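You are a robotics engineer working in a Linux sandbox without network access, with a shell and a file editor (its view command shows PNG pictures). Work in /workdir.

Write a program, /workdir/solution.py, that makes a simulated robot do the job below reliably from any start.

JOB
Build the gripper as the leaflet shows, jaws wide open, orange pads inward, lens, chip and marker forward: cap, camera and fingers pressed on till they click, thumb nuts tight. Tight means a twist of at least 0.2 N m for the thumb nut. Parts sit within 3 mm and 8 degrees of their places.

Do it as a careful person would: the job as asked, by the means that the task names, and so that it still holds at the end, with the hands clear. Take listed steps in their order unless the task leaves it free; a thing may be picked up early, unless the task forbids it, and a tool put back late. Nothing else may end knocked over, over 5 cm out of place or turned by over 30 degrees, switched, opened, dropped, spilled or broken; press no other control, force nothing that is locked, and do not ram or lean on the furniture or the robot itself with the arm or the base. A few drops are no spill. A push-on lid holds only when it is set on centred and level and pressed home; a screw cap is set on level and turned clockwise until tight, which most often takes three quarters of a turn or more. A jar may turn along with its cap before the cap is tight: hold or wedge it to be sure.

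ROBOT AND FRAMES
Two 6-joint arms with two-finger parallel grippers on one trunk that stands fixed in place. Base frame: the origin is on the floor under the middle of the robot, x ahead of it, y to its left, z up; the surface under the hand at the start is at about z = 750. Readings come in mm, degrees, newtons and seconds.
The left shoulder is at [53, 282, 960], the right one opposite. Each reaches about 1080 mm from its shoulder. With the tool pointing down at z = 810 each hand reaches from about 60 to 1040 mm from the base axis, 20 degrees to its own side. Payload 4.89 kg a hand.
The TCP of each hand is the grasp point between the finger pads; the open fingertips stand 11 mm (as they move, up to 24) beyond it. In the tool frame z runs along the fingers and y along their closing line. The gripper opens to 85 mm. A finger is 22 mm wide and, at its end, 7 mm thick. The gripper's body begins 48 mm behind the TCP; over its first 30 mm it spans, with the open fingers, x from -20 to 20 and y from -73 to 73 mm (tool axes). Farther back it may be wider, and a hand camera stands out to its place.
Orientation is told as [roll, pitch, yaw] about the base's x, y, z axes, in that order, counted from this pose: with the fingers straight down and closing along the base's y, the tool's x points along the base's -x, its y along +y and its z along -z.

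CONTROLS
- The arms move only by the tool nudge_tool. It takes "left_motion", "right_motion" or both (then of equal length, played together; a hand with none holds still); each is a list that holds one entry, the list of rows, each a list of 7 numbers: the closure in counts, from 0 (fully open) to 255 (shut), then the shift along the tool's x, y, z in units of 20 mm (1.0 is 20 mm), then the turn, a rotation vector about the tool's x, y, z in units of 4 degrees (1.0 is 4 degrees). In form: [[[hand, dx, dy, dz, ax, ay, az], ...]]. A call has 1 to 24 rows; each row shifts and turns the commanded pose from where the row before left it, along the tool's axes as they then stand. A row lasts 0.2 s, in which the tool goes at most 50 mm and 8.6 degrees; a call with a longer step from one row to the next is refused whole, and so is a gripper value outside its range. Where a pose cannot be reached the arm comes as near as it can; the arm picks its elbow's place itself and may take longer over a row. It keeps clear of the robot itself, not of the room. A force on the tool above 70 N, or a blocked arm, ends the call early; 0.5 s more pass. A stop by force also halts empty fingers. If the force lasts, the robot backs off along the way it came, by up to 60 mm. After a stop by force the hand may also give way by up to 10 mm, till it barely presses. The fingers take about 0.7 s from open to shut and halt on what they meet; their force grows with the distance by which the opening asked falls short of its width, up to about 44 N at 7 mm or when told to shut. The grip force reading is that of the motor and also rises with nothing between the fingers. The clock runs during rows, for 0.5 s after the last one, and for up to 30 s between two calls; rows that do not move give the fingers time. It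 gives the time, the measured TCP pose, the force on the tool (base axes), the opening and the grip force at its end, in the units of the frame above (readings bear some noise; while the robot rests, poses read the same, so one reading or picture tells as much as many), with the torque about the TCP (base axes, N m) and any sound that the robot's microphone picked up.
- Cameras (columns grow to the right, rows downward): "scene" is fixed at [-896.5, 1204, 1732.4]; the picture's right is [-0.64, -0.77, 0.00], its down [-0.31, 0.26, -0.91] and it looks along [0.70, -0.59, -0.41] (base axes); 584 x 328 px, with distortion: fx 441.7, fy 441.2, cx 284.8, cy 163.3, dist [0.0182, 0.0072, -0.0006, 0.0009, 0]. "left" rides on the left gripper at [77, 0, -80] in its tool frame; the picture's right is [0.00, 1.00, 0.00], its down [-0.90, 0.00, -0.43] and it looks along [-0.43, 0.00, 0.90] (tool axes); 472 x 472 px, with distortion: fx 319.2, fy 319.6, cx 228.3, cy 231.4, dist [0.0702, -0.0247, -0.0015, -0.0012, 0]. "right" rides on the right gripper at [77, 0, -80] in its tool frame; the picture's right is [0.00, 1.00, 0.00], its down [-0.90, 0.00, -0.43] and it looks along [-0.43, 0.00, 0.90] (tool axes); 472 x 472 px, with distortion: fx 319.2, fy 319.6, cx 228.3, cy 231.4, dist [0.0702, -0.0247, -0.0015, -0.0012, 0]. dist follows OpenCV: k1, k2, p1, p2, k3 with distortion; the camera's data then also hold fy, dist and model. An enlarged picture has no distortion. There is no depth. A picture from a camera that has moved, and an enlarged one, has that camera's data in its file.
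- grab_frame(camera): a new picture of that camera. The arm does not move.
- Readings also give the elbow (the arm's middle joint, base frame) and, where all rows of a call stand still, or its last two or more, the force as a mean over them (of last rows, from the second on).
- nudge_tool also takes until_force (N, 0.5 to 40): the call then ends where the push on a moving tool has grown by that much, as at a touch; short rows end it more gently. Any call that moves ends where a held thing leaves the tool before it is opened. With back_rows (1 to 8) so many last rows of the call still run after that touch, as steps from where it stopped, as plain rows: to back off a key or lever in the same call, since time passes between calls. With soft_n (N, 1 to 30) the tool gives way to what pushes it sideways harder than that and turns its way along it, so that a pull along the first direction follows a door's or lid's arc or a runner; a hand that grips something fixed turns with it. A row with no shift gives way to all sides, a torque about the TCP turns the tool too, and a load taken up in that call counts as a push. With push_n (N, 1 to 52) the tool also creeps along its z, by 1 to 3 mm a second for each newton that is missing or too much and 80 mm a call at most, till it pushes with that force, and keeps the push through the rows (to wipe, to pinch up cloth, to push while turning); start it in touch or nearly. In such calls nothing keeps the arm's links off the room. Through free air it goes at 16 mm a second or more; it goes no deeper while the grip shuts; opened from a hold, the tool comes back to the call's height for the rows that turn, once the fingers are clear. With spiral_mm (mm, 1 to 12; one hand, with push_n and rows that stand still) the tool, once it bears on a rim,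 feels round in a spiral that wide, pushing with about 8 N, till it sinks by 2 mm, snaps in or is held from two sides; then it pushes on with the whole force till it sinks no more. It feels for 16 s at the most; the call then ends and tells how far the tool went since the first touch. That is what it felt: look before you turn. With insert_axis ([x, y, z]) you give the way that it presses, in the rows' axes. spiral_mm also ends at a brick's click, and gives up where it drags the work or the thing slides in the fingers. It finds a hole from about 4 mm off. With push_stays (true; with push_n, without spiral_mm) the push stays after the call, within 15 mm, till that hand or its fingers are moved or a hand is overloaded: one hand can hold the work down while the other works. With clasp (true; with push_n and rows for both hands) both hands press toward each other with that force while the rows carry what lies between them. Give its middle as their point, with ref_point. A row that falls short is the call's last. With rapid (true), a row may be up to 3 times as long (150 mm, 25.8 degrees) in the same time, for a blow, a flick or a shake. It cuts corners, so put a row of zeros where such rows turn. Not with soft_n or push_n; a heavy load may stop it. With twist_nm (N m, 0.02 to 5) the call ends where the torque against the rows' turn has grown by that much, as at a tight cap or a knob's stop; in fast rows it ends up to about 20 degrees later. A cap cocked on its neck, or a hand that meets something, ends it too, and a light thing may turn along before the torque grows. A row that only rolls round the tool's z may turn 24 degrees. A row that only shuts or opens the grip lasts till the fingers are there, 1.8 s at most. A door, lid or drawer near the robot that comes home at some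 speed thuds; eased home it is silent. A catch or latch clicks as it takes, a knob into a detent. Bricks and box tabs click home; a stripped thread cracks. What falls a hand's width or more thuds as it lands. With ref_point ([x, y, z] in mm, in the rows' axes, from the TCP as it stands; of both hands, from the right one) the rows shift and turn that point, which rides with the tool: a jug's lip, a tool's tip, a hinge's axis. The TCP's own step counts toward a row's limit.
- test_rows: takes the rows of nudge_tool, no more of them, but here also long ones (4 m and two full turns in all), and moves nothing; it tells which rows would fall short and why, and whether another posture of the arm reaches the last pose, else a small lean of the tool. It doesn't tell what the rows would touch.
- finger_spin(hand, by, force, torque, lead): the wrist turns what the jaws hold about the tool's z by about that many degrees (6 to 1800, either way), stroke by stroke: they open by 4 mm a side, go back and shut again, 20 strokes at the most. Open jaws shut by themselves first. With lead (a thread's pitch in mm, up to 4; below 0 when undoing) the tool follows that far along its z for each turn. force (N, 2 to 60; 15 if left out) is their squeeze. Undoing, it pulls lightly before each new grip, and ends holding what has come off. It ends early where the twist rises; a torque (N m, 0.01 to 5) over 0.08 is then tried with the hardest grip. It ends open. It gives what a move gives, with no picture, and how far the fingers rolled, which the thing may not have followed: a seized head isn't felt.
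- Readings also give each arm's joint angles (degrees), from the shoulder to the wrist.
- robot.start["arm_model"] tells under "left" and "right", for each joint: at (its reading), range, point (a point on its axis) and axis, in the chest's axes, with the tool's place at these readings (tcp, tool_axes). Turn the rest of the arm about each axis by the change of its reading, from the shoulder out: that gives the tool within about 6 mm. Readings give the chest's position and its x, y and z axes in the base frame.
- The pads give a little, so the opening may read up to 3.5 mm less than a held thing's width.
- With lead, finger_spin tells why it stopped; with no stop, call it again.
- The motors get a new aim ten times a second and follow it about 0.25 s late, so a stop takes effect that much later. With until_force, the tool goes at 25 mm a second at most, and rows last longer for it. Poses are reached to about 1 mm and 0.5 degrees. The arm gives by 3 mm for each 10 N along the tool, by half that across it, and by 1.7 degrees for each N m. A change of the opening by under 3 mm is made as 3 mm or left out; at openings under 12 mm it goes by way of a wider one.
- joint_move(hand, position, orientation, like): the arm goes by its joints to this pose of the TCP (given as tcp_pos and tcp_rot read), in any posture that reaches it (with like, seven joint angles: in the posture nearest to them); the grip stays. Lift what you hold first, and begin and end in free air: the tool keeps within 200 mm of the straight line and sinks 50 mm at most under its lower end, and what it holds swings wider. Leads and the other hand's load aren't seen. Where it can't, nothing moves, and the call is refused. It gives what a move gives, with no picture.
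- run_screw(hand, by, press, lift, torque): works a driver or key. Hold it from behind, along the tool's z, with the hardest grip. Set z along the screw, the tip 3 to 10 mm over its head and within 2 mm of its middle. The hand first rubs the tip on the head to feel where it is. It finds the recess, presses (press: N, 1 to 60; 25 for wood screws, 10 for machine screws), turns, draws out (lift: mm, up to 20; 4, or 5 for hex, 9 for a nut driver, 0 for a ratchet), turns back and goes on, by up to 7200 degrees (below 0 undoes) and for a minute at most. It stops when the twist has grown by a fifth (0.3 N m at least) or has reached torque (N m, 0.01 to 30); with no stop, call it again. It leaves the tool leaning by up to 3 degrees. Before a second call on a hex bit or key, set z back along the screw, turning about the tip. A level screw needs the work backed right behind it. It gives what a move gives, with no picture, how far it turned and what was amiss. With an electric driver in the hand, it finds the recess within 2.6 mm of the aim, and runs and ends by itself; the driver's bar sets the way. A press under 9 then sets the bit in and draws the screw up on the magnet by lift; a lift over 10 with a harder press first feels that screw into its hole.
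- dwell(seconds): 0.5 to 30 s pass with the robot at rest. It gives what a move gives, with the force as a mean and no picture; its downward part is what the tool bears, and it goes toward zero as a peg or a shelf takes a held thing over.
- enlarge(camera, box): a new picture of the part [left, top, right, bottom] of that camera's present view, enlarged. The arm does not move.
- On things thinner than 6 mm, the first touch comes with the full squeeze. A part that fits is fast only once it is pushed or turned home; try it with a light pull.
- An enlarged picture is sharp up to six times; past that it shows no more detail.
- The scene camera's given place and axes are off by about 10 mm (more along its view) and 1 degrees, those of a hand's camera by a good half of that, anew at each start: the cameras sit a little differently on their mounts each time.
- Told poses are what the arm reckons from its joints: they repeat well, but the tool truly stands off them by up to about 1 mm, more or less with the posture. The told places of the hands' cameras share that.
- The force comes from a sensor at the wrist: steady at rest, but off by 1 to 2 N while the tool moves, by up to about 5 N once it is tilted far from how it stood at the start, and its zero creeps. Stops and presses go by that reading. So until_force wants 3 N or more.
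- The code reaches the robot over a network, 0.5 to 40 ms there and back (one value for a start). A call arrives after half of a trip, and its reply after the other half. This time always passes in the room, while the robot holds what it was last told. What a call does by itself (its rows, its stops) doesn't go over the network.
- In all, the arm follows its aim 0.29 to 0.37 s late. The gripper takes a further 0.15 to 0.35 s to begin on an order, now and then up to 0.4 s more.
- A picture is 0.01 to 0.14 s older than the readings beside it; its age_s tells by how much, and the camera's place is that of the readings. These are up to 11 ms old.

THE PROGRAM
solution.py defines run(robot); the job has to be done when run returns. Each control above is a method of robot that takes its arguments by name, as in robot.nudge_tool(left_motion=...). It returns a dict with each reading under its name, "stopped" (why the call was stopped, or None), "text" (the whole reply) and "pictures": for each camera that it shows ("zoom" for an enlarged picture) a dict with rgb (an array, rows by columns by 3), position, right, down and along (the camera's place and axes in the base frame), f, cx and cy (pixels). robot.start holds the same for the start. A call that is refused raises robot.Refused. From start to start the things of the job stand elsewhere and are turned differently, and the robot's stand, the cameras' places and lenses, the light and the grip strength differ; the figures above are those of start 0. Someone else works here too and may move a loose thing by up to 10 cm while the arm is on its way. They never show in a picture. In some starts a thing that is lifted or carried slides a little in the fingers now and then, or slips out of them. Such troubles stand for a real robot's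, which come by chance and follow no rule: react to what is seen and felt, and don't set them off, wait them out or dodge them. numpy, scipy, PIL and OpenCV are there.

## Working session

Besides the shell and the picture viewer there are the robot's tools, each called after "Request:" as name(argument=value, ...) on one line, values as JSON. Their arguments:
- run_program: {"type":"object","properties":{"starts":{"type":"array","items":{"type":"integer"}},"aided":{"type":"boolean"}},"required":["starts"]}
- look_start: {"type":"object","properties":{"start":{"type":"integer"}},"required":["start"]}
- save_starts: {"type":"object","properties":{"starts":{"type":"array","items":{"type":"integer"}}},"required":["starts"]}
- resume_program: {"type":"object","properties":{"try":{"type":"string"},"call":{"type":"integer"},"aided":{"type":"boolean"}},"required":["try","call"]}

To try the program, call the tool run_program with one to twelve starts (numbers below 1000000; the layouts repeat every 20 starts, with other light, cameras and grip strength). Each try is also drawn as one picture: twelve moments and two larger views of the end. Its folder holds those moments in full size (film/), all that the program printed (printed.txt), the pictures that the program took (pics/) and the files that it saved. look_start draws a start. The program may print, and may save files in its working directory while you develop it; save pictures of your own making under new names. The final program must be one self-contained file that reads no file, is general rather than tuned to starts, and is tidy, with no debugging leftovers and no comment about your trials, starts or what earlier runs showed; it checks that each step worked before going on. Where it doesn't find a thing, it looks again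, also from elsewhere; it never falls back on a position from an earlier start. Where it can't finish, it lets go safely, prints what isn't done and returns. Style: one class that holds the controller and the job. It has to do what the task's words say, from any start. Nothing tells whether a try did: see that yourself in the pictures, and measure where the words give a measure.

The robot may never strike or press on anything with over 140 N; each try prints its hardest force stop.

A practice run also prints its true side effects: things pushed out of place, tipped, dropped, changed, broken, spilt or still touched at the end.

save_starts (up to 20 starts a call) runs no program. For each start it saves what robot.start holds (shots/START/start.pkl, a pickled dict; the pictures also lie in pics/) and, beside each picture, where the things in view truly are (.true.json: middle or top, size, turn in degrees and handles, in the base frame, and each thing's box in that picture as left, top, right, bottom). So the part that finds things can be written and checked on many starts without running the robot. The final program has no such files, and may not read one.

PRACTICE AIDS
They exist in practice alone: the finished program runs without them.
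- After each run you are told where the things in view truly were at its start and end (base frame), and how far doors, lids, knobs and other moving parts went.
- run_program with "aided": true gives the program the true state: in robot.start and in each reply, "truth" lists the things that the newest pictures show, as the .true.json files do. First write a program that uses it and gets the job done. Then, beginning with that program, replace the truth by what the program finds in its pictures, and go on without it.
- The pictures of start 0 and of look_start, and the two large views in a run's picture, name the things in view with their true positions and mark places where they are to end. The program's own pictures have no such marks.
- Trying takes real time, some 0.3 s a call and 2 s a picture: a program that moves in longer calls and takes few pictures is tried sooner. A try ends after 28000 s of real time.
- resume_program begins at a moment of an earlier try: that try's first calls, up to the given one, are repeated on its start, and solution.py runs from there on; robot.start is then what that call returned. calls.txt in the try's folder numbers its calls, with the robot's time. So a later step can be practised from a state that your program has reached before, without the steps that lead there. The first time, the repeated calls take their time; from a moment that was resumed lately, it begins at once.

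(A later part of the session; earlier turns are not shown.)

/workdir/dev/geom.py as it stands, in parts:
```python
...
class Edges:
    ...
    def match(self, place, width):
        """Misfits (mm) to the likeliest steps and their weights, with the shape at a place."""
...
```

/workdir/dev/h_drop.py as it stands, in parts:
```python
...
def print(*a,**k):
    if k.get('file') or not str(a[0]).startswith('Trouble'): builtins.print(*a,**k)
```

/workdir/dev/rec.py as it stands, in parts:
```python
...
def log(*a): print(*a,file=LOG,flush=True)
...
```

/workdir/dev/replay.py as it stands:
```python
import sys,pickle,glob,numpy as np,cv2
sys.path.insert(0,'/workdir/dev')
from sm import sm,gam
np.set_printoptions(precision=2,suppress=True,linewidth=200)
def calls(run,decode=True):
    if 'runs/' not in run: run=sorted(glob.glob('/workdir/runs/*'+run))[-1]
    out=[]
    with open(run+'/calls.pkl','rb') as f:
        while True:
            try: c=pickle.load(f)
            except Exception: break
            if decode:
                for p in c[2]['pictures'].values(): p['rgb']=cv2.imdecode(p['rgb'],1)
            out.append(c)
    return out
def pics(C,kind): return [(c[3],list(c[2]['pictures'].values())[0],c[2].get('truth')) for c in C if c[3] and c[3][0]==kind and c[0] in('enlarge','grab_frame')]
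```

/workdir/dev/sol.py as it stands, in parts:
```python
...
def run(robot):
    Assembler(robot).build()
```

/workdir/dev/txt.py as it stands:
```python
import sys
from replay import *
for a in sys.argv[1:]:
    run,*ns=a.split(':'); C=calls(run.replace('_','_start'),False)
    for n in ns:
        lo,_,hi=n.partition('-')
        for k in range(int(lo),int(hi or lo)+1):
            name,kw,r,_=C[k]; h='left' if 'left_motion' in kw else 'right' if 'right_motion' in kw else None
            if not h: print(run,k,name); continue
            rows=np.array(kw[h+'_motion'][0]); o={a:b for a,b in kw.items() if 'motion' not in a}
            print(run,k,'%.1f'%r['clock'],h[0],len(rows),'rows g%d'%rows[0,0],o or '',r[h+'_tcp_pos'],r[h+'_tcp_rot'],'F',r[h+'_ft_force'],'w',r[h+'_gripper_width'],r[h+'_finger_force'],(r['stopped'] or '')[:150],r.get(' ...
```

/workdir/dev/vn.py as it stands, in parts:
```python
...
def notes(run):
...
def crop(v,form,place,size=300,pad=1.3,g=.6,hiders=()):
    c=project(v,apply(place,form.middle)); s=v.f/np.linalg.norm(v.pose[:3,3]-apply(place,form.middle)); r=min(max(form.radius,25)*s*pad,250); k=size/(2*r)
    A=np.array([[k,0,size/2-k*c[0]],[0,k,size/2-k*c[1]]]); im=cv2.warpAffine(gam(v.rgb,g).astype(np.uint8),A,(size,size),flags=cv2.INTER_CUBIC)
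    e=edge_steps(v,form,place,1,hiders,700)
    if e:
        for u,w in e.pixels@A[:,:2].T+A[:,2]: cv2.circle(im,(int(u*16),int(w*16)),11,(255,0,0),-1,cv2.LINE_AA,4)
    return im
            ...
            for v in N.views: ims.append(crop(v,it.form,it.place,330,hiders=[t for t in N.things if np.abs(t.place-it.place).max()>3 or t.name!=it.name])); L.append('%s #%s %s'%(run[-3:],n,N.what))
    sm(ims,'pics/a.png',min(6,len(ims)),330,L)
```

Request:
run_program(starts=[261,263,264,265,266,270,274,279])

```text
start 261: the program ran to its end; ended at 1382 s after 763 calls; force stops 0; side effects: none; picture: runs/020_start261/film.png
truly, at the start (base frame, mm): gripper body middle [584.0, 59.0, 789.0], turned -141.0 degrees; gear motor middle [476.0, 474.0, 772.0], turned -75.0 degrees; pinion gear middle [540.0, 386.0, 764.0], turned -97.0 degrees; gear rack middle [593.0, 382.0, 774.0], turned -89.0 degrees; guide roller middle [659.0, 470.0, 756.0], turned -83.0 degrees; cover strip middle [518.0, -192.0, 763.0], turned -90.0 degrees; rubber fingertip middle [488.0, -331.0, 774.0], turned -14.0 degrees; gear rack middle [596.0, 260.0, 774.0], turned -89.0 degrees; guide roller middle [535.0, 296.0, 764.0], turned 106.0 degrees; cover strip middle [576.0, -192.0, 763.0], turned -90.0 degrees; rubber fingertip middle [591.0, -339.0, 774.0], turned -35.0 degrees; marker tile middle [630.0, -310.0, 785.0], turned -90.0 degrees; driver card middle [688.0, -310.0, 785.0], turned -90.0 degrees; shaft cap middle [469.0, 420.0, 765.0], turned -23.0 degrees; thumb nut middle [684.0, 395.0, 765.0], turned 127.0 degrees; gripper finger middle [463.0, -120.0, 765.0], turned -27.0 degrees
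truly, at the end (base frame, mm): gripper body middle [584.0, 59.0, 789.0], turned -141.0 degrees; gear motor middle [582.0, 61.0, 794.0], turned -141.0 degrees; pinion gear middle [582.0, 61.0, 802.0], turned -141.0 degrees; gear rack middle [565.0, 34.0, 812.0], turned -141.0 degrees; guide roller middle [605.0, 32.0, 802.0], turned -43.0 degrees; cover strip middle [518.0, -192.0, 763.0], turned -90.0 degrees; gear rack middle [600.0, 87.0, 812.0], turned 39.0 degrees; guide roller middle [559.0, 89.0, 802.0], turned -102.0 degrees; cover strip middle [576.0, -192.0, 763.0], turned -90.0 degrees; marker tile middle [630.0, -310.0, 785.0], turned -90.0 degrees; driver card middle [688.0, -310.0, 785.0], turned -90.0 degrees; shaft cap middle [469.0, 422.0, 765.0], turned -23.0 degrees; thumb nut middle [684.0, 396.0, 765.0], turned 127.0 degrees; gripper finger middle [463.0, -120.0, 765.0], turned -27.0 degrees; thumb nut middle [688.0, 211.0, 765.0], turned -147.0 degrees; gripper finger middle [668.0, -243.0, 769.0], turned -59.0 degrees

start 263: the program ran to its end; ended at 1450 s after 762 calls; force stops 0; side effects: none; picture: runs/020_start263/film.png
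truly, at the start (base frame, mm): gripper body middle [510.0, -10.0, 789.0], turned 13.0 degrees; gear motor middle [476.0, 370.0, 780.0], turned -81.0 degrees; pinion gear middle [425.0, 244.0, 763.0], turned 154.0 degrees; gear rack middle [565.0, 425.0, 772.0], turned -12.0 degrees; guide roller middle [644.0, 401.0, 764.0], turned -122.0 degrees; cover strip middle [449.0, -219.0, 763.0], turned 88.0 degrees; rubber fingertip middle [444.0, -425.0, 766.0], turned -2.0 degrees; gear rack middle [555.0, 238.0, 774.0], turned -89.0 degrees; guide roller middle [554.0, 352.0, 764.0], turned -52.0 degrees; cover strip middle [574.0, -251.0, 763.0], turned -99.0 degrees; rubber fingertip middle [498.0, -332.0, 774.0], turned -2.0 degrees; marker tile middle [580.0, -360.0, 785.0], turned -90.0 degrees; driver card middle [638.0, -360.0, 785.0], turned -90.0 degrees; shaft cap middle [677.0, 285.0, 762.0], turned -16.0 degrees; thumb nut middle [610.0, 337.0, 765.0], turned 160.0 degrees; gripper finger middle [411.0, -339.0, 764.0], turned -128.0 degrees
truly, at the end (base frame, mm): gripper body middle [510.0, -10.0, 789.0], turned 13.0 degrees; gear motor middle [512.0, -13.0, 794.0], turned -167.0 degrees; pinion gear middle [512.0, -13.0, 802.0], turned 103.0 degrees; gear rack middle [531.0, 234.0, 774.0], turned -90.0 degrees; guide roller middle [503.0, 23.0, 802.0], turned -22.0 degrees; cover strip middle [449.0, -219.0, 763.0], turned 88.0 degrees; rubber fingertip middle [444.0, -425.0, 766.0], turned -2.0 degrees; gear rack middle [480.0, -1.0, 824.0], turned -137.0 degrees; guide roller middle [520.0, -49.0, 802.0], turned -80.0 degrees; cover strip middle [574.0, -251.0, 763.0], turned -99.0 degrees; rubber fingertip middle [498.0, -332.0, 774.0], turned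 -2.0 degrees; marker tile middle [580.0, -360.0, 785.0], turned -90.0 degrees; driver card middle [638.0, -360.0, 785.0], turned -90.0 degrees; shaft cap middle [677.0, 285.0, 761.0], turned -17.0 degrees; thumb nut middle [610.0, 337.0, 765.0], turned 160.0 degrees; gripper finger middle [411.0, -339.0, 764.0], turned -128.0 degrees
GIVEUP front rack
GIVEUP rear rack

start 264: the program ran to its end; ended at 1590 s after 852 calls; force stops 0; side effects: none; picture: runs/020_start264/film.png
truly, at the start (base frame, mm): gripper body middle [692.0, -110.0, 789.0], turned 120.0 degrees; gear motor middle [642.0, 278.0, 780.0], turned -60.0 degrees; pinion gear middle [630.0, 190.0, 764.0], turned -80.0 degrees; gear rack middle [706.0, 253.0, 774.0], turned -90.0 degrees; guide roller middle [756.0, 197.0, 764.0], turned -137.0 degrees; cover strip middle [597.0, -387.0, 763.0], turned 92.0 degrees; rubber fingertip middle [728.0, -526.0, 766.0], turned -119.0 degrees; gear rack middle [706.0, 131.0, 774.0], turned -90.0 degrees; guide roller middle [750.0, 296.0, 764.0], turned -32.0 degrees; cover strip middle [646.0, -399.0, 763.0], turned 94.0 degrees; rubber fingertip middle [692.0, -457.0, 774.0], turned -87.0 degrees; marker tile middle [730.0, -460.0, 785.0], turned -90.0 degrees; driver card middle [788.0, -460.0, 785.0], turned -90.0 degrees; shaft cap middle [661.0, 90.0, 765.0], turned -172.0 degrees; thumb nut middle [789.0, 241.0, 765.0], turned -8.0 degrees; gripper finger middle [830.0, -376.0, 766.0], turned 164.0 degrees
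truly, at the end (base frame, mm): gripper body middle [692.0, -110.0, 789.0], turned 120.0 degrees; gear motor middle [695.0, -108.0, 794.0], turned -59.0 degrees; pinion gear middle [695.0, -108.0, 802.0], turned 121.0 degrees; gear rack middle [718.0, -130.0, 812.0], turned -60.0 degrees; cover strip middle [726.0, -90.0, 814.0], turned -60.0 degrees; rubber fingertip middle [728.0, -526.0, 766.0], turned -119.0 degrees; gear rack middle [671.0, -87.0, 812.0], turned 121.0 degrees; cover strip middle [663.0, -127.0, 814.0], turned 120.0 degrees; rubber fingertip middle [692.0, -457.0, 774.0], turned -87.0 degrees; marker tile middle [730.0, -460.0, 785.0], turned -90.0 degrees; driver card middle [788.0, -460.0, 785.0], turned -90.0 degrees; shaft cap middle [679.0, -79.0, 797.0], turned 76.0 degrees; thumb nut middle [789.0, 241.0, 765.0], turned -8.0 degrees; gripper finger middle [830.0, -376.0, 766.0], turned 164.0 degrees; thumb nut middle [782.0, 108.0, 765.0], turned -90.0 degrees; gripper finger middle [768.0, -412.0, 769.0], turned -27.0 degrees
GIVEUP cap

start 265: the program ran to its end; ended at 1307 s after 689 calls; force stops 0; side effects: none; picture: runs/020_start265/film.png
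truly, at the start (base frame, mm): gripper body middle [536.0, -42.0, 789.0], turned -165.0 degrees; gear motor middle [483.0, 304.0, 780.0], turned 172.0 degrees; pinion gear middle [611.0, 270.0, 764.0], turned 47.0 degrees; gear rack middle [597.0, 368.0, 770.0], turned -154.0 degrees; guide roller middle [584.0, 189.0, 764.0], turned -71.0 degrees; cover strip middle [472.0, -313.0, 761.0], turned -98.0 degrees; rubber fingertip middle [673.0, -225.0, 774.0], turned -8.0 degrees; gear rack middle [552.0, 117.0, 774.0], turned 11.0 degrees; guide roller middle [479.0, 257.0, 764.0], turned -63.0 degrees; cover strip middle [613.0, -310.0, 763.0], turned -4.0 degrees; rubber fingertip middle [548.0, -436.0, 774.0], turned -146.0 degrees; marker tile middle [630.0, -410.0, 785.0], turned -90.0 degrees; driver card middle [688.0, -410.0, 785.0], turned -90.0 degrees; shaft cap middle [472.0, 214.0, 765.0], turned -13.0 degrees; thumb nut middle [664.0, 188.0, 765.0], turned -102.0 degrees; gripper finger middle [720.0, -335.0, 769.0], turned 148.0 degrees
truly, at the end (base frame, mm): gripper body middle [536.0, -42.0, 789.0], turned -165.0 degrees; gear motor middle [536.0, -40.0, 794.0], turned 105.0 degrees; pinion gear middle [536.0, -40.0, 802.0], turned 17.0 degrees; gear rack middle [562.0, -22.0, 812.0], turned 16.0 degrees; guide roller middle [526.0, -4.0, 802.0], turned -68.0 degrees; cover strip middle [472.0, -313.0, 761.0], turned -98.0 degrees; rubber fingertip middle [673.0, -225.0, 774.0], turned -8.0 degrees; gear rack middle [510.0, -56.0, 812.0], turned -165.0 degrees; guide roller middle [546.0, -75.0, 802.0], turned -68.0 degrees; cover strip middle [547.0, -55.0, 814.0], turned 13.0 degrees; rubber fingertip middle [548.0, -436.0, 774.0],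 turned -146.0 degrees; marker tile middle [630.0, -410.0, 785.0], turned -90.0 degrees; driver card middle [688.0, -410.0, 785.0], turned -90.0 degrees; shaft cap middle [472.0, 214.0, 765.0], turned -13.0 degrees; thumb nut middle [664.0, 188.0, 765.0], turned -102.0 degrees; gripper finger middle [720.0, -335.0, 769.0], turned 148.0 degrees
truly, parts that move: table scale tare button slides from 0 (shut) to 2 (open) mm: -0 at the start, -0 to -0 on the way, -0 at the end
GIVEUP front cover
GIVEUP rear cover

start 266: the program ran to its end; ended at 1763 s after 1081 calls; force stops 0; side effects: none; picture: runs/020_start266/film.png
truly, at the start (base frame, mm): gripper body middle [564.0, 32.0, 789.0], turned 12.0 degrees; gear motor middle [447.0, 469.0, 779.0], turned 162.0 degrees; pinion gear middle [451.0, 353.0, 764.0], turned 27.0 degrees; gear rack middle [543.0, 431.0, 774.0], turned -72.0 degrees; guide roller middle [504.0, 357.0, 764.0], turned 14.0 degrees; cover strip middle [621.0, -368.0, 760.0], turned -11.0 degrees; rubber fingertip middle [442.0, -228.0, 774.0], turned 29.0 degrees; gear rack middle [553.0, 286.0, 774.0], turned -88.0 degrees; guide roller middle [625.0, 388.0, 764.0], turned -88.0 degrees; cover strip middle [520.0, -192.0, 763.0], turned -87.0 degrees; rubber fingertip middle [608.0, -202.0, 774.0], turned 113.0 degrees; marker tile middle [580.0, -307.0, 785.0], turned -87.0 degrees; driver card middle [638.0, -304.0, 785.0], turned -87.0 degrees; shaft cap middle [437.0, 263.0, 765.0], turned 153.0 degrees; thumb nut middle [641.0, 341.0, 765.0], turned -124.0 degrees; gripper finger middle [640.0, -144.0, 769.0], turned 75.0 degrees
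truly, at the end (base frame, mm): gripper body middle [564.0, 32.0, 789.0], turned 12.0 degrees; gear motor middle [565.0, 29.0, 794.0], turned -168.0 degrees; pinion gear middle [565.0, 29.0, 802.0], turned -77.0 degrees; gear rack middle [592.0, 45.0, 812.0], turned 12.0 degrees; guide roller middle [556.0, 65.0, 802.0], turned -12.0 degrees; cover strip middle [505.0, 383.0, 772.0], turned 26.0 degrees; rubber fingertip middle [442.0, -228.0, 774.0], turned 29.0 degrees; gear rack middle [537.0, 14.0, 812.0], turned -168.0 degrees; cover strip middle [572.0, -7.0, 814.0], turned -168.0 degrees; shaft cap middle [535.0, 18.0, 782.0], turned 12.0 degrees; thumb nut middle [641.0, 341.0, 765.0], turned -124.0 degrees; gripper finger middle [640.0, -144.0, 769.0], turned 75.0 degrees; thumb nut middle [603.0, 252.0, 765.0], turned -87.0 degrees; gripper finger middle [632.0, -248.0, 769.0], turned 138.0 degrees; wrist camera middle [454.0, -359.0, 763.0], turned -43.0 degrees; grey plug middle [428.0, -570.0, 765.0], turned -90.0 degrees
GIVEUP rear cover
GIVEUP cap

start 270: the program ran to its end; ended at 2421 s after 1325 calls; force stops 0; side effects: none; picture: runs/020_start270/film.png
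truly, at the start (base frame, mm): gripper body middle [699.0, 93.0, 789.0], turned -154.0 degrees; gear motor middle [623.0, 481.0, 780.0], turned -80.0 degrees; pinion gear middle [769.0, 434.0, 764.0], turned 111.0 degrees; gear rack middle [700.0, 447.0, 774.0], turned -88.0 degrees; guide roller middle [764.0, 490.0, 764.0], turned -68.0 degrees; cover strip middle [588.0, -64.0, 761.0], turned -175.0 degrees; rubber fingertip middle [849.0, -212.0, 760.0], turned -16.0 degrees; gear rack middle [706.0, 326.0, 774.0], turned -88.0 degrees; guide roller middle [712.0, 524.0, 756.0], turned 68.0 degrees; cover strip middle [676.0, -142.0, 763.0], turned -90.0 degrees; rubber fingertip middle [686.0, -300.0, 774.0], turned -132.0 degrees; marker tile middle [730.0, -260.0, 785.0], turned -90.0 degrees; driver card middle [788.0, -260.0, 785.0], turned -90.0 degrees; shaft cap middle [647.0, 320.0, 765.0], turned -38.0 degrees; thumb nut middle [796.0, 356.0, 765.0], turned 141.0 degrees; gripper finger middle [610.0, -262.0, 769.0], turned -35.0 degrees
truly, at the end (base frame, mm): gripper body middle [699.0, 93.0, 789.0], turned -154.0 degrees; gear motor middle [698.0, 96.0, 794.0], turned -154.0 degrees; pinion gear middle [698.0, 96.0, 802.0], turned 27.0 degrees; gear rack middle [720.0, 118.0, 812.0], turned 26.0 degrees; cover strip middle [714.0, 62.0, 814.0], turned -154.0 degrees; rubber fingertip middle [849.0, -212.0, 760.0], turned -16.0 degrees; gear rack middle [675.0, 74.0, 812.0], turned -153.0 degrees; cover strip middle [682.0, 129.0, 814.0], turned -154.0 degrees; rubber fingertip middle [686.0, -300.0, 774.0], turned -132.0 degrees; marker tile middle [714.0, 164.0, 797.0], turned -153.0 degrees; driver card middle [633.0, 126.0, 797.0],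 turned -153.0 degrees; shaft cap middle [698.0, 96.0, 815.0], turned -96.0 degrees; thumb nut middle [681.0, 129.0, 826.0], turned 10.0 degrees; gripper finger middle [610.0, -262.0, 769.0], turned -35.0 degrees; thumb nut middle [731.0, 112.0, 798.0], turned 102.0 degrees; gripper finger middle [751.0, 123.0, 844.0], turned 26.0 degrees
GIVEUP rear nut

start 274: the program ran to its end; ended at 2468 s after 1342 calls; force stops 0; side effects: none; picture: runs/020_start274/film.png
truly, at the start (base frame, mm): gripper body middle [474.0, -80.0, 789.0], turned -34.0 degrees; gear motor middle [434.0, 289.0, 780.0], turned -31.0 degrees; pinion gear middle [438.0, 197.0, 764.0], turned -42.0 degrees; gear rack middle [551.0, 259.0, 774.0], turned 42.0 degrees; guide roller middle [629.0, 199.0, 764.0], turned -105.0 degrees; cover strip middle [432.0, -485.0, 763.0], turned 163.0 degrees; rubber fingertip middle [520.0, -505.0, 774.0], turned 78.0 degrees; gear rack middle [528.0, 134.0, 774.0], turned 173.0 degrees; guide roller middle [640.0, 274.0, 764.0], turned 149.0 degrees; cover strip middle [526.0, -342.0, 763.0], turned -90.0 degrees; rubber fingertip middle [472.0, -402.0, 774.0], turned 170.0 degrees; marker tile middle [580.0, -460.0, 785.0], turned -90.0 degrees; driver card middle [638.0, -460.0, 785.0], turned -90.0 degrees; shaft cap middle [442.0, 62.0, 762.0], turned -51.0 degrees; thumb nut middle [605.0, 159.0, 765.0], turned 27.0 degrees; gripper finger middle [417.0, -404.0, 767.0], turned 133.0 degrees
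truly, at the end (base frame, mm): gripper body middle [474.0, -80.0, 789.0], turned -35.0 degrees; gear motor middle [473.0, -82.0, 794.0], turned -124.0 degrees; pinion gear middle [473.0, -82.0, 802.0], turned -123.0 degrees; gear rack middle [503.0, -91.0, 812.0], turned -35.0 degrees; cover strip middle [452.0, -113.0, 814.0], turned 145.0 degrees; rubber fingertip middle [428.0, -52.0, 876.0], turned 146.0 degrees; gear rack middle [442.0, -73.0, 812.0], turned 146.0 degrees; cover strip middle [493.0, -52.0, 814.0], turned 145.0 degrees; rubber fingertip middle [472.0, -402.0, 774.0], turned 170.0 degrees; marker tile middle [404.0, -102.0, 797.0], turned -34.0 degrees; shaft cap middle [473.0, -82.0, 815.0], turned -82.0 degrees; thumb nut middle [494.0, -52.0, 826.0], turned -52.0 degrees; gripper finger middle [423.0, -48.0, 844.0], turned 146.0 degrees; wrist camera middle [507.0, -33.0, 824.0], turned -35.0 degrees; table scale tare button middle [644.0, 570.0, 769.0], slid to -0.0 (shut 0.0, open 2.0); kitting board middle [550.0, -390.0, 761.0], turned -90.0 degrees
truly, parts that move: table scale tare button slides from 0 (shut) to 2 (open) mm: -0 at the start, -0 to -0 on the way, -0 at the end
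GIVEUP right finger

start 279: the program ran to its end; ended at 2615 s after 1427 calls; force stops 0; side effects: none; picture: runs/020_start279/film.png
truly, at the start (base frame, mm): gripper body middle [614.0, -65.0, 789.0], turned -151.0 degrees; gear motor middle [725.0, 378.0, 777.0], turned -126.0 degrees; pinion gear middle [558.0, 241.0, 764.0], turned 9.0 degrees; gear rack middle [588.0, 332.0, 774.0], turned 89.0 degrees; guide roller middle [645.0, 205.0, 764.0], turned -9.0 degrees; cover strip middle [522.0, -344.0, 761.0], turned -104.0 degrees; rubber fingertip middle [768.0, -427.0, 774.0], turned -168.0 degrees; gear rack middle [671.0, 100.0, 772.0], turned 139.0 degrees; guide roller middle [748.0, 259.0, 764.0], turned -1.0 degrees; cover strip middle [626.0, -292.0, 763.0], turned -90.0 degrees; rubber fingertip middle [602.0, -397.0, 774.0], turned 99.0 degrees; marker tile middle [680.0, -410.0, 785.0], turned -90.0 degrees; driver card middle [738.0, -410.0, 785.0], turned -90.0 degrees; shaft cap middle [801.0, 160.0, 760.0], turned 79.0 degrees; thumb nut middle [742.0, 221.0, 765.0], turned -89.0 degrees; gripper finger middle [585.0, -491.0, 760.0], turned 9.0 degrees
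truly, at the end (base frame, mm): gripper body middle [614.0, -65.0, 789.0], turned -151.0 degrees; gear motor middle [613.0, -62.0, 794.0], turned 119.0 degrees; pinion gear middle [612.0, -62.0, 802.0], turned -60.0 degrees; gear rack middle [590.0, -86.0, 812.0], turned -151.0 degrees; cover strip middle [630.0, -95.0, 814.0], turned -151.0 degrees; rubber fingertip middle [659.0, -38.0, 876.0], turned 28.0 degrees; gear rack middle [634.0, -40.0, 812.0], turned 28.0 degrees; cover strip middle [595.0, -31.0, 814.0], turned 28.0 degrees; rubber fingertip middle [565.0, -89.0, 876.0], turned -152.0 degrees; marker tile middle [625.0, 7.0, 797.0], turned -152.0 degrees; driver card middle [546.0, -34.0, 797.0], turned -152.0 degrees; shaft cap middle [613.0, -62.0, 815.0], turned -164.0 degrees; thumb nut middle [595.0, -30.0, 826.0], turned -146.0 degrees; gripper finger middle [560.0, -92.0, 844.0], turned -151.0 degrees; thumb nut middle [630.0, -95.0, 826.0], turned 172.0 degrees; gripper finger middle [664.0, -35.0, 844.0], turned 28.0 degrees
```

```bash
cd /workdir; cat > dev/dl.py <<'EOF'
import sys,re,glob
# condensed log of the steps with a TESTDROP / TROUBLE
run,*labels=sys.argv[1:]
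d=sorted(glob.glob('/workdir/runs/*'+run.replace('_','_start')))[-1]; on=False; step=''
for line in open(d+'/log.txt'):
    m=re.match(r'===== (\D+) \d',line)
    if m: step=m.group(1); on=False
    if 'TESTDROP' in line or 'TROUBLE' in line and not on: on=True; print('==',step)
    if not on or labels and step not in labels: continue
    if re.search(r'TESTDROP|test drop|body again|  base|carrier|correct|^@|  load |pregrasp|  clear|STOP|stock|  run|tighten|  down|  eased|  put ',line): continue
    line=re.sub(r'(\d)\.\d+(?=[ \]])',lambda m:m.group(0) if m.group(1)=='0' or True else '',line); line=re.sub(r'(\d\d)\.\d+',r'\1',line); line=re.sub(r' +',' ',line).replace("RuntimeError","")
    if 'grip' in line[:18]: line=line.split('[')[0]
    print(re.sub(r'^(\d+)/\d+',r'\1',line.rstrip())[:130])
EOF
python3 dev/dl.py 020_263 'front rack' | head -50; python3 dev/dl.py 020_265 'front cover' | head -40
```

```text
== rear roller
== pinion
== front rack
402 on body 0.17 [486 -19 845 ] #48
409 inspect rack 0.47 0.64 [564 425 772] 13 floor 0.20 #49
409 plan left True cost 0.66 0.26 0.47 tilt 13 0.09 w 12 23
415 grip 12 12 24
418 TROUBLE ("the rack was stopped or lost on its way: stopped in row 3 (left hand): the force on the tool changed by as much as w
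465 on body 0.27 [481 0.26 811] #52
472 inspect rack 0.54 0.63 [563 425 772] 13 floor 0.42 #53
472 plan left True cost 0.16 0.16 1.16 tilt 13 0.10 w 12 23
478 grip 12 12 25
481 TROUBLE ("the rack was stopped or lost on its way: stopped in row 5 (left hand): the force on the tool changed by as much as w
528 on body 0.19 [493 -19 814] #56
535 inspect rack 0.44 0.62 [564 426 772] 12 floor 0.30 #57
535 plan left True cost 0.66 0.77 1.26 tilt 12 0.11 w 12 23
541 grip 12 12 22
545 TROUBLE ("the rack was stopped or lost on its way: stopped in row 3 (left hand): the force on the tool changed by as much as w
GIVEUP front rack
== rear rack
== rear rack
== front cover
352 on body 0.64 [529 -21 819] #48
358 inspect cover 0.64 0.67 [529 -22. 819] 33 floor 57 #49
358 plan right True cost 1.94 0.07 0.01 tilt 9.13 0.04 w 28 39
364 grip 24 28 2.80
365 TROUBLE ('the cover was stopped or lost on its way: stopped in row 3 (right hand): the held thing left the tool; the commanded
412 on body 0.68 [529 -21 819] #52
418 inspect cover 0.68 0.63 [529 -21 819] 34 floor 56 #53
418 plan right True cost 1.94 0.10 1.21 tilt 10 0.03 w 28 39
424 grip 21 28 16
425 TROUBLE ('the fingers missed the cover')
468 on body 0.69 [530 -21 819] #56
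474 inspect cover 0.69 0.68 [531 -21 819] 36 floor 57 #57
474 plan right True cost 1.94 1.76 1.23 tilt 12 0.04 w 28 39
481 grip 21 28 15
482 TROUBLE ('the fingers missed the cover')
GIVEUP front cover
== rear cover
== rear cover
```

```bash
cd /workdir; cat > dev/cv.py <<'EOF'
from vn import *
ims=[];L=[]
for a in sys.argv[1:]:
    run,*ns=a.split(':'); g=notes(run.replace('_','_start'))
    for n in ns:
        k=[0]
        if n.endswith('+'): n=n[:-1]; k=[0,1]
        N=g(int(n)); it=N.items[0]
        for i in k:
            if i<len(N.views): ims.append(crop(N.views[i],it.form,it.place,400,pad=3)); L.append('%s #%s'%(run[-3:],n))
sm(ims,'pics/a.png',min(4,len(ims)),400,L)
EOF
python3 dev/cv.py 020_263:48+:52+ 020_265:48+:49+; python3 dev/dl.py 020_264 cap 'front cover' 'rear cover' 'front rack' 'rear rack' pinion| head -70
```

```text
== pinion
209 on body 0.59 [686 -75 802] #23
215 inspect pinion 0.59 0.65 [686 -75 802] 1.10 floor 46 #24
215 plan right True cost 5.66 2.51 0.04 tilt 0.00 0.15 w 33 39
221 grip 33 33 37
235 CHECK pinion 0.63 [ 0.1 0.35 -0.31 0.29 0.11 0.39] #31
== front rack
295 on body 0.68 [ 707 -116 815. ] #35
301 inspect rack 0.68 0.68 [ 707 -116 814] 25 floor 45 #36
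301 plan right True cost 0.66 0.44 0.42 tilt 25 0.08 w 12 23
307 grip 12 12 28
321 CHECK front rack 0.60 [-0.24 -0.13 0.27 -0.57 0.15 0.08] #41
== rear rack
381 on body 0.18 [ 705 -110 856] #45
387 inspect rack 0.21 0.04 [ 706 -493 773] 4.40 floor -3.40 #46
394 inspect rack 0.21 0.57 [594 14 759] 140 floor -0.65 #47
394 plan left False cost 1.16 1.05 0.14 tilt 35 15 w 24 35
400 grip 23 24 37
415 inspect rack 1 0.65 [677 254 777] 89 floor 0.43 #50
415 plan left False cost 1.74 1.27 1.27 tilt 45 45 w 12 23
421 grip 12 12 26
436 inspect rack 1 0.66 [635 254 774 ] 0.37 floor 0.27 #53
436 plan left True cost 0.66 0.00 1.06 tilt 0.00 0.07 w 12 23
442 grip 12 12 26
456 CHECK rear rack 0.64 [-0. -0.26 0.21 0.55 -0.06 -0.33] #58
== front cover
516 on body 0.70 [ 708 -101 817] #62
522 inspect cover 0.70 0.76 [ 708 -101 817] 17 floor 56 #63
522 plan right True cost 1.94 0.23 0.47 tilt 6.05 0.15 w 28 39
528 grip 29 28 31
535 spiral [-0.64 0.09 0.17 -0.14 -0.13 0.4 ] stopped in row 3 (right hand): it sank and bears again, or is held from two sides; t
543 CHECK front cover 0.78 [ 0.51 0.49 0.16 0.53 -0.1 0.22] #68
== rear cover
601 inspect cover 0.58 0.82 [ 599 -185 755] 0.63 floor -0.24 #71
601 plan right True cost 1.94 0.18 0.26 tilt 0.00 0.06 w 28 39
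607 grip 27 28 36
609 TROUBLE ('the right hand was stopped on its way: stopped in row 20 (right hand): the held thing left the tool; the commanded p
652 on body 0.37 [719 -86 825] #74
658 inspect cover 0.37 0.03 [722 -86 822] 22 floor 62 #75
664 inspect cover 0.36 0.83 [589 -81 755 ] 0.36 floor -0.02 #76
664 plan right True cost 3.54 0.38 0.22 tilt 0.00 0.10 w 28 39
670 grip 27 28 37
685 CHECK rear cover 0.81 [-0.29 0.03 0.21 0.91 0.14 -0.15] #81
== cap
744 on body 0.52 [678 -78 797] #86
750 inspect cap 0.52 0.63 [678 -78 797 ] 73 floor 35 #87
750 TROUBLE ('the cap cannot be reached')
792 on body 0.54 [678 -78 797] #90
798 inspect cap 0.54 0.64 [678 -78 797] 73 floor 35 #91
798 TROUBLE ('the cap cannot be reached')
840 on body 0.52 [678 -78 797] #94
846 inspect cap 0.52 0.62 [678 -78 797] 73 floor 35 #95
846 TROUBLE ('the cap cannot be reached')
GIVEUP cap
END 1589
```

View /workdir/pics/a.png

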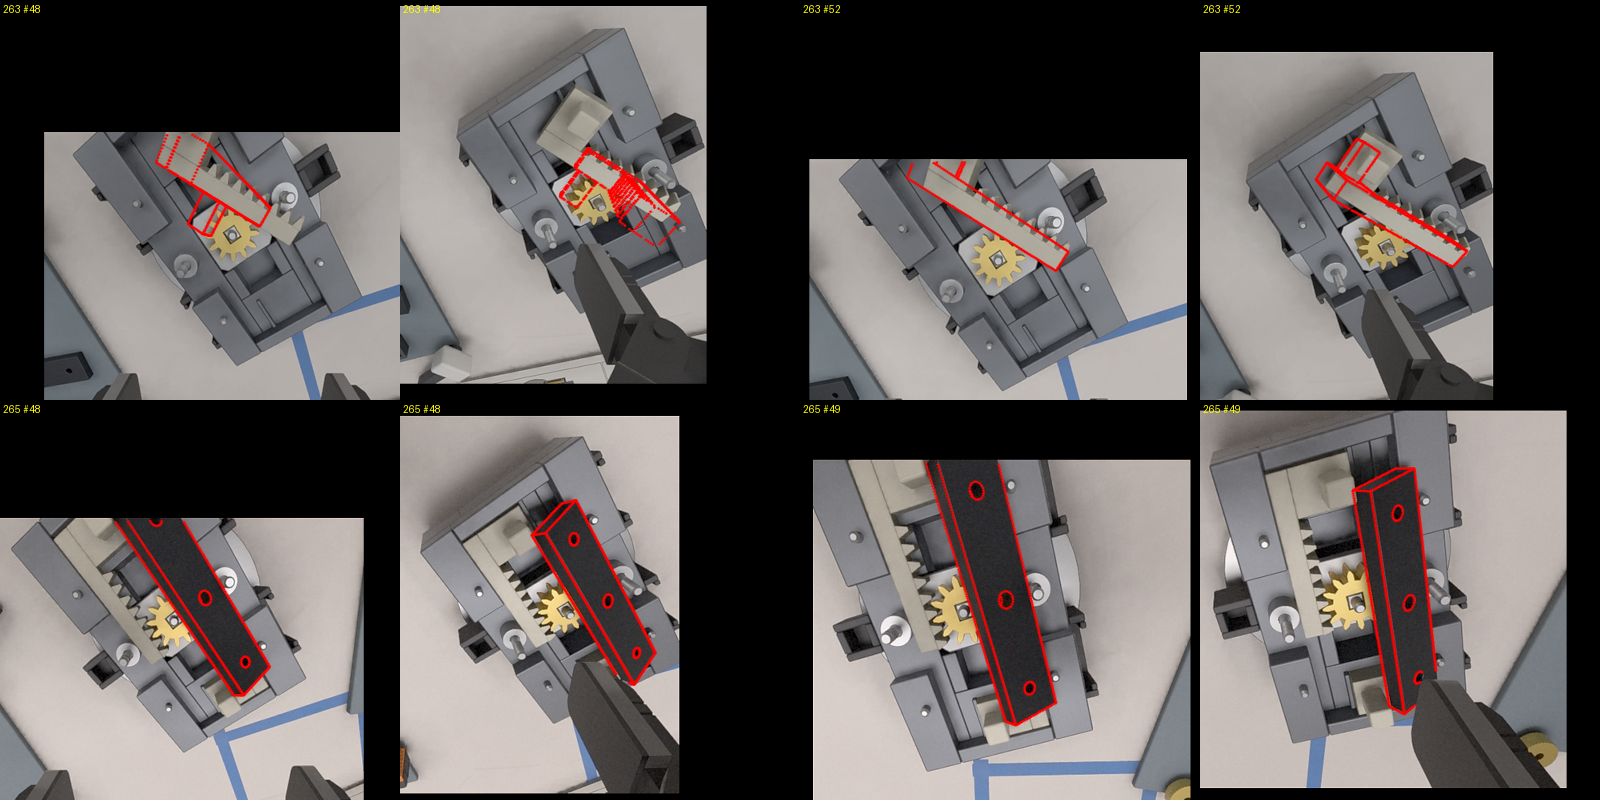

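```bash
cd /workdir; python3 dev/dl.py 020_266 | grep -v -E "plan|grip|spiral" | head -48;  python3 dev/dl.py 020_270 | grep -v -E "plan|grip|spiral" | head -70
```

```text
== motor
77 TROUBLE ('the motor has been moved')
118 inspect motor 0.45 0.55 [461 517 772] 0.79 floor -0.50 #3
LAYOUT 6
138 CHECK motor 0.53 [ 0.14 -0.29 -0.2 -0.58 -1.14 -0.6 ] #8
== front cover
332 inspect cover 0.61 0.80 [ 520 -190 763] 0.15 floor 0.16 #43
352 CHECK front cover 0.71 [-0.41 -0.32 0.06 -1.63 0.06 -0.12] #48
== rear cover
409 on body 0.61 [568 19 827] #52
415 inspect cover 0.61 0.67 [568 19 827] 51 floor 63 #53
437 inspect cover 1 0.65 [ 525 -181 772] 89 floor -0.12 #56
458 inspect cover 1 0.65 [ 525 -180 772] 89 floor 0.31 #59
479 inspect cover 1 0.66 [ 525 -181 772] 90 floor 0.06 #62
503 inspect cover 1 0.62 [527 326 772] 90 floor 0.09 #65
524 inspect cover 1 0.66 [505 383 772] 90 floor 0.45 #68
545 inspect cover 1 0.65 [504 383 772] 90 floor 0.41 #71
559 TROUBLE ('no grasp of the rear cover serves at its seat')
601 inspect cover 0.52 0.66 [505 383 772] 90 floor 0.14 #74
622 inspect cover 1 0.65 [506 383 772] 89 floor 0.60 #77
643 inspect cover 1 0.65 [506 383 772] 90 floor 0.28 #80
664 inspect cover 1 0.64 [505 383 772] 89 floor 0.68 #83
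686 inspect cover 1 0.64 [ 525 -181 772] 89 floor 0.00 #86
707 inspect cover 1 0.66 [ 525 -180 772] 90 floor 0.13 #89
728 inspect cover 1 0.66 [ 525 -180 772] 89 floor 0.39 #92
742 TROUBLE ('no grasp of the rear cover serves at its seat')
785 inspect cover 0.54 0.67 [ 525 -181 772] 89 floor 0.39 #95
806 inspect cover 1 0.67 [ 524 -180 772] 90 floor 0.23 #98
827 inspect cover 1 0.67 [ 525 -180 772] 90 floor -0.19 #101
848 inspect cover 1 0.67 [ 525 -180 772] 90 floor 0.17 #104
872 inspect cover 1 0.62 [526 326 772] 89 floor 0.23 #107
892 inspect cover 1 0.75 [505 383 772 ] 89 floor 0.05 #110
913 inspect cover 1 0.67 [504 383 772] 89 floor 0.14 #113
927 TROUBLE ('no grasp of the rear cover serves at its seat')
GIVEUP rear cover
== cap
1022 on body 0.38 [534 18 782] #120
1028 inspect cap 0.38 0.49 [534 19 783] 87 floor 22 #121
1028 TROUBLE ('the cap cannot be reached')
1069 on body 0.44 [534 18 782] #124
1075 inspect cap 0.44 0.55 [535 18 782] 87 floor 21 #125
1075 TROUBLE ('the cap cannot be reached')
GIVEUP cap
END 1762
== front nut
374 on body 0.61 [685 135 830] #62
380 inspect nut 0.61 0.66 [685 135 831] 47 floor 69 #63
461 CHECK front nut 0.75 [-0.08 0.22 0.42 -0.23 0.77 -0. ] #68
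== rear nut
539 on body 0.21 [727 109 802] #75
546 inspect nut 0.24 0.02 [ 838 -220 762] 103 floor -1.78 #76
552 inspect nut 0.17 0.01 [ 786 -277 774] 114 floor 0.89 #77
558 inspect nut 0.13 0.03 [ 832 -128 761] 89 floor -1.93 #78
564 inspect nut 0.12 0.14 [ 728 -257 769] 99 floor -2.51 #79
570 inspect nut 0.12 0.01 [ 580 -140 770] 85 floor -1.16 #80
577 inspect nut 0.12 0.01 [904 254 760 ] 84 floor -3.24 #81
577 TROUBLE ('no nut is in sight')
618 on body 0.12 [732 115 804 ] #83
625 inspect nut 0.18 0.01 [ 769 -155 773] 85 floor 2.24 #84
631 inspect nut 0.15 0.02 [ 831 -162 764] 150 floor -0.31 #85
637 inspect nut 0.15 0.10 [ 732 -267 768] 82 floor -3.09 #86
643 inspect nut 0.15 0.12 [ 729 -265 769] 97 floor -2.53 #87
649 inspect nut 0.13 0.03 [ 866 -211 761] 85 floor -2.07 #88
657 inspect nut 0.13 0.01 [900 236 765] 85 floor 2.00 #89
657 TROUBLE ('no nut is in sight')
698 on body 0.46 [729 111 799] #91
704 inspect nut 0.46 0.45 [729 111 798] 51 floor 36 #92
704 TROUBLE ('the nut cannot be reached')
GIVEUP rear nut
== camera
841 inspect camera 0.46 0.59 [726 7.08 762] 86 floor 0.26 #101
862 inspect camera 1 0.63 [ 634 -124 769 ] 85 floor -0.63 #104
883 inspect camera 1 0.61 [ 633 -124 802] 0.30 floor 0.58 #107
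897 press 15 0.90 None [-2.50 -2.40 15] None
898 press 22 0.10 None [-4.00 -3.10 21] snap
907 CHECK camera 0.60 [-0.04 -0.01 -0.11 -0.06 -0.02 0.1 ] #112
== driver card
973 on body 0.14 [661 103 826 ] #118
980 inspect card 0.17 0.07 [ 838 -225 762] 90 floor 2.46 #119
986 inspect card 0.13 0.05 [ 731 -281 786] 176 floor -0.15 #120
993 inspect card 0.12 0.22 [930 214 775] 2.79 floor -1.63 #121
1000 inspect card 0.12 0.03 [ 591 -143 790] 166 floor 1.67 #122
1007 inspect card 0.11 0.02 [759 175 773] 178 floor -4.42 #123
1013 inspect card 0.11 0.05 [586 437 785] 4.28 floor -1.13 #124
1013 TROUBLE ('no card is in sight')
1054 on body 0.55 [639 105 846] #126
1060 inspect card 0.55 0.55 [639 105 846 ] 0.30 floor 69 #127
1082 CHECK driver card 0.69 [-0.36 -0.01 0.1 0.11 -0.22 0.56] #132
== marker tile
1148 inspect tile 0.49 0.66 [800 250 757] 100 floor 0.21 #137
1169 inspect tile 1 0.63 [701 310 760] 90 floor 0.17 #140
1190 inspect tile 1 0.74 [652 308 785] 0.32 floor 0.12 #143
1211 CHECK marker tile 0.69 [ 0.02 0.28 0.27 0.08 -0.25 0.77] #148
== left finger
1292 on body 0.67 [753 91 855] #156
1298 inspect finger 0.67 0.67 [753 91 855] 0.28 floor 69 #157
1311 press 15 -0.00 None [-4.60 0.50 14] None
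1312 press 22 -0.80 None [-5.30 0.20 21] snap
1321 CHECK left finger 0.65 [-0.13 -0.18 0.27 0.26 0.03 0.04] #164
END 2420
```

```bash
cd /workdir; python3 dev/dl.py 020_274 | grep -v -E "plan|grip|spiral" | head -60;  python3 dev/dl.py 020_279 | grep -E "==|TROUBLE|touch|drag|press \[" | head -30; python3 dev/dl.py 020_261 | grep -E "==|TROUBLE|touch|drag|press \["
```

```text
== rear cover
271 TROUBLE ('the cover has been moved')
313 inspect cover 0.67 0.78 [ 517 -410 763] 0.77 floor 0.40 #51
333 CHECK rear cover 0.74 [-0.29 -0.3 0.19 -1.12 -0.04 -0.01] #56
== driver card
667 inspect card 0.48 0.63 [ 447 -226 753] 89 floor 0.48 #96
688 inspect card 1 0.58 [ 474 -466 762] 89 floor 0.60 #99
709 inspect card 1 0.66 [ 573 -316 785] 0.13 floor 0.28 #102
729 CHECK driver card 0.64 [ 0.51 -0.09 0.26 0.47 0.24 1.03] #107
== marker tile
794 on body 0.60 [ 432 -162 777] #113
800 inspect tile 0.60 0.73 [ 432 -162 777] 0.25 floor 0.52 #114
820 CHECK marker tile 0.69 [-0.35 -0.52 0.28 0.27 0.19 0.59] #119
== left finger
899 on body 0.18 [615. 20 757] #127
905 inspect finger 0.59 0.72 [ 577 -396 769] 90 floor 0.20 #128
926 inspect finger 1 0.59 [ 574 -367 794] 0.37 floor 0.61 #131
940 press 15 0.50 None [-1.80 -2.80 15] snap
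949 CHECK left finger 0.59 [-0.36 -0.14 0.02 0.69 1.06 -0.01] #138
== right finger
997 TROUBLE ('no finger is in sight')
1039 on body 0.18 [614 -59 744] #150
1045 inspect finger 0.16 0.02 [ 465 -426 770] 88 floor -0.12 #151
1051 inspect finger 0.13 0.16 [618 -59 760] 91 floor -1.51 #152
1057 inspect finger 0.12 0.00 [ 512 -521 768] 85 floor -1.76 #153
1063 inspect finger 0.11 0.01 [ 635 -339 783] 81 floor 4.32 #154
1069 inspect finger 0.10 0.00 [ 826 -653 788] 4.75 floor 1.55 #155
1076 inspect finger 0.09 0.02 [437 242 767] 94 floor -2.83 #156
1076 TROUBLE ('no finger is in sight')
1118 on body 0.18 [600 -67 751] #159
1125 inspect finger 0.15 0.00 [331 -26 777] 72 floor 3.22 #160
1131 inspect finger 0.14 0.00 [326 47 765] 82 floor 1.40 #161
1137 inspect finger 0.12 0.00 [333 108 774] 68 floor -1.79 #162
1144 inspect finger 0.11 0.01 [ 438 -327 790] 3.58 floor -4.08 #163
1150 inspect finger 0.10 0.01 [ 588 -465 770] 85 floor -2.21 #164
1156 inspect finger 0.10 0.02 [ 437 -287 793] 6.00 floor -1.80 #165
1156 TROUBLE ('no finger is in sight')
1198 on body 0.17 [599 -68 750] #168
1204 inspect finger 0.20 0.00 [ 332 -221 770 ] 78 floor -0.55 #169
1211 inspect finger 0.09 0.00 [511 -17 783] 4.77 floor -3.87 #170
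1215 TROUBLE ('the right hand was stopped on its way: None')
GIVEUP right finger
== left fingertip
1310 on body 0.58 [435 -90 835] #175
1316 inspect tip 0.58 0.62 [435 -90 835] 0.60 floor 69 #176
1337 CHECK left fingertip 0.60 [ 0.04 0. 0.81 -0.3 -0.3 0.11] #183
END 2467
== marker tile
== left finger
813 touch [ 0.32 -0.08 0.04 -0.1 0. -0.1 ] [0.50 -0.50 -1.50] shift [-31 31 0. ]
814 press [ 0.32 -0.08 0.04 -0.1 0. -0.1 ] [0.00 -0.10 1.70]
815 drag [-31 30 0. -0.1 -0.2 -0. ] None [1.00 -1.30 3.50]
== right finger
== left fingertip
== right fingertip
1230 TROUBLE ('no grasp of the right fingertip serves at its seat')
== right fingertip
== motor
== front roller
210 TROUBLE ('the fingers missed the roller')
== rear roller
== pinion
425 TROUBLE ('the fingers missed the pinion')
481 TROUBLE ('the pinion was stopped or lost on its way: None')
== front rack
== rear rack
```

```bash
cd /workdir; python3 dev/cv.py 020_274:152+:150 020_270:118:75 020_264:87+ 020_270:92; python3 dev/dl.py 020_279 'right fingertip' | grep -v grip | head -28; python3 dev/dl.py 020_279 'left finger' | head -12; python3 dev/dl.py 020_261 pinion | head -22; cd dev; python3 txt.py 020_274:1214-1215 | cut -c1-400
```

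```text
== marker tile
== left finger
== right finger
== left fingertip
== right fingertip
1230 TROUBLE ('no grasp of the right fingertip serves at its seat')
1273 inspect tip 0.50 0.55 [ 594 -259 774] 179 floor -0.02 #183
1273 plan right False cost 0.00 0.00 0.00 tilt 0.00 0.00 w 22 33
1294 inspect tip 1 0.52 [ 648 -313 774] 179 floor 0.40 #186
1294 plan right False cost 1.24 1.27 1.27 tilt 45 45 w 22 33
1303 load? 0.66 [-1.65 0.08 1.07 0.23 -2.22 -0.13]
1315 inspect tip 1 0.54 [ 649 -313 768] 91 floor -0.42 #189
1315 plan right False cost 1.24 0.56 2.25 tilt 30 60 w 22 33
1336 inspect tip 1 0.70 [ 567 -421 774] 0.63 floor 0.38 #192
1336 plan right True cost 0.00 0.04 0.00 tilt 0.00 0.24 w 22 33
== right fingertip
1387 on body 0.25 [636 -54 813] #196
1393 inspect tip 0.45 0.58 [ 546 -204 766] 0.42 floor 0.16 #197
1393 plan right True cost 0.50 0.15 0.43 tilt 0.00 0.17 w 20 31
1407 spiral [-2.36 0.34 0.54 0.1 -0.43 -0.66] None None [2.90 -0.30 8.80]
1415 CHECK right fingertip 0.67 [ 0.37 -0.18 -0.01 -0.2 0.59 -1.05] #204
1421 CHECK cap 0.63 [-0.18 -0.2 0.12 -0.05 2.35 0. ] #206
1421 CHECK front nut 0.66 [ 0.2 0.31 0.38 -0.4 1.48 -0. ] #207
1421 CHECK rear nut 0.65 [ 0.16 -0.05 0.34 0.56 2.51 0. ] #208
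1421 CHECK camera 0.60 [ 0.03 0.72 0.42 1.21 0.94 -1.35] #209
1421 CHECK driver card 0.59 [ 0.4 0. 0.26 -0.37 -0.73 0.45] #210
1421 CHECK marker tile 0.48 [ 1.18 0.23 0.59 0.18 -0.61 0.7 ] #211
1421 CHECK left finger 0.44 [ 1.09 0.67 1.03 0.02 0.21 -2.36] #212
== marker tile
== left finger
802 on body 0.24 [711 -7.1 735] #119
809 inspect finger 0.41 0.71 [834 9.08 762] 82 floor -0.07 #120
813 touch [ 0.32 -0.08 0.04 -0.1 0. -0.1 ] [0.50 -0.50 -1.50] shift [-31 31 0. ]
814 press [ 0.32 -0.08 0.04 -0.1 0. -0.1 ] [0.00 -0.10 1.70]
815 drag [-31 30 0. -0.1 -0.2 -0. ] None [1.00 -1.30 3.50]
824 inspect finger 0.71 0.64 [802 40. 762] 82 floor 0.07 #121
824 plan left False cost 1.24 3.29 2.25 tilt 22 60 w 22 33
830 grip 22 22 34
845 inspect finger 1 0.64 [611 238 793] 0.14 floor -0.09 #124
845 plan left True cost 0.00 0.00 0.69 tilt 0.00 0.34 w 22 33
== motor
== front roller
== rear roller
== pinion
412 on body 0.50 [575 85 810] #33
418 inspect pinion 0.50 0.57 [575 86 810] 37 floor 45 #34
418 plan left True cost 3.54 1.10 1.23 tilt 29 0.24 w 33 44
424 grip 25 33 13
425 TROUBLE ('the fingers missed the pinion')
468 on body 0.44 [575 86 810] #38
474 inspect pinion 0.44 0.55 [576 86 810] 41 floor 45 #39
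474 plan left False cost 5.66 1.52 0.14 tilt 23 15 w 33 44
480 grip 35 33 1.10
481 TROUBLE ('the pinion was stopped or lost on its way: None')
524 on body 0.50 [574 82 809] #43
530 inspect pinion 0.50 0.57 [575 82 809 ] 31 floor 45 #44
530 plan left True cost 3.54 0.97 2.01 tilt 31 0.82 w 33 44
536 grip 34 33 25
550 CHECK pinion 0.65 [-0.26 -0.29 -0.28 0.05 -0.39 0.41] #51
== front rack
== rear rack
020_274 1214 enlarge
020_274 1215 2229.4 r 4 rows g0  [282.7, -414.3, 886.2] [0.0, -0.1, -40.0] F [1.2, -0.4, -0.6] w 85.2 0.0   right hand out of reach, approached as far as the arm can=row 3 (row 3: the arm would meet the robot's body; short by 10.0 mm and 0.0 degrees) right joints allow a turn about the tool's z of=[170.0, 0.0]
```

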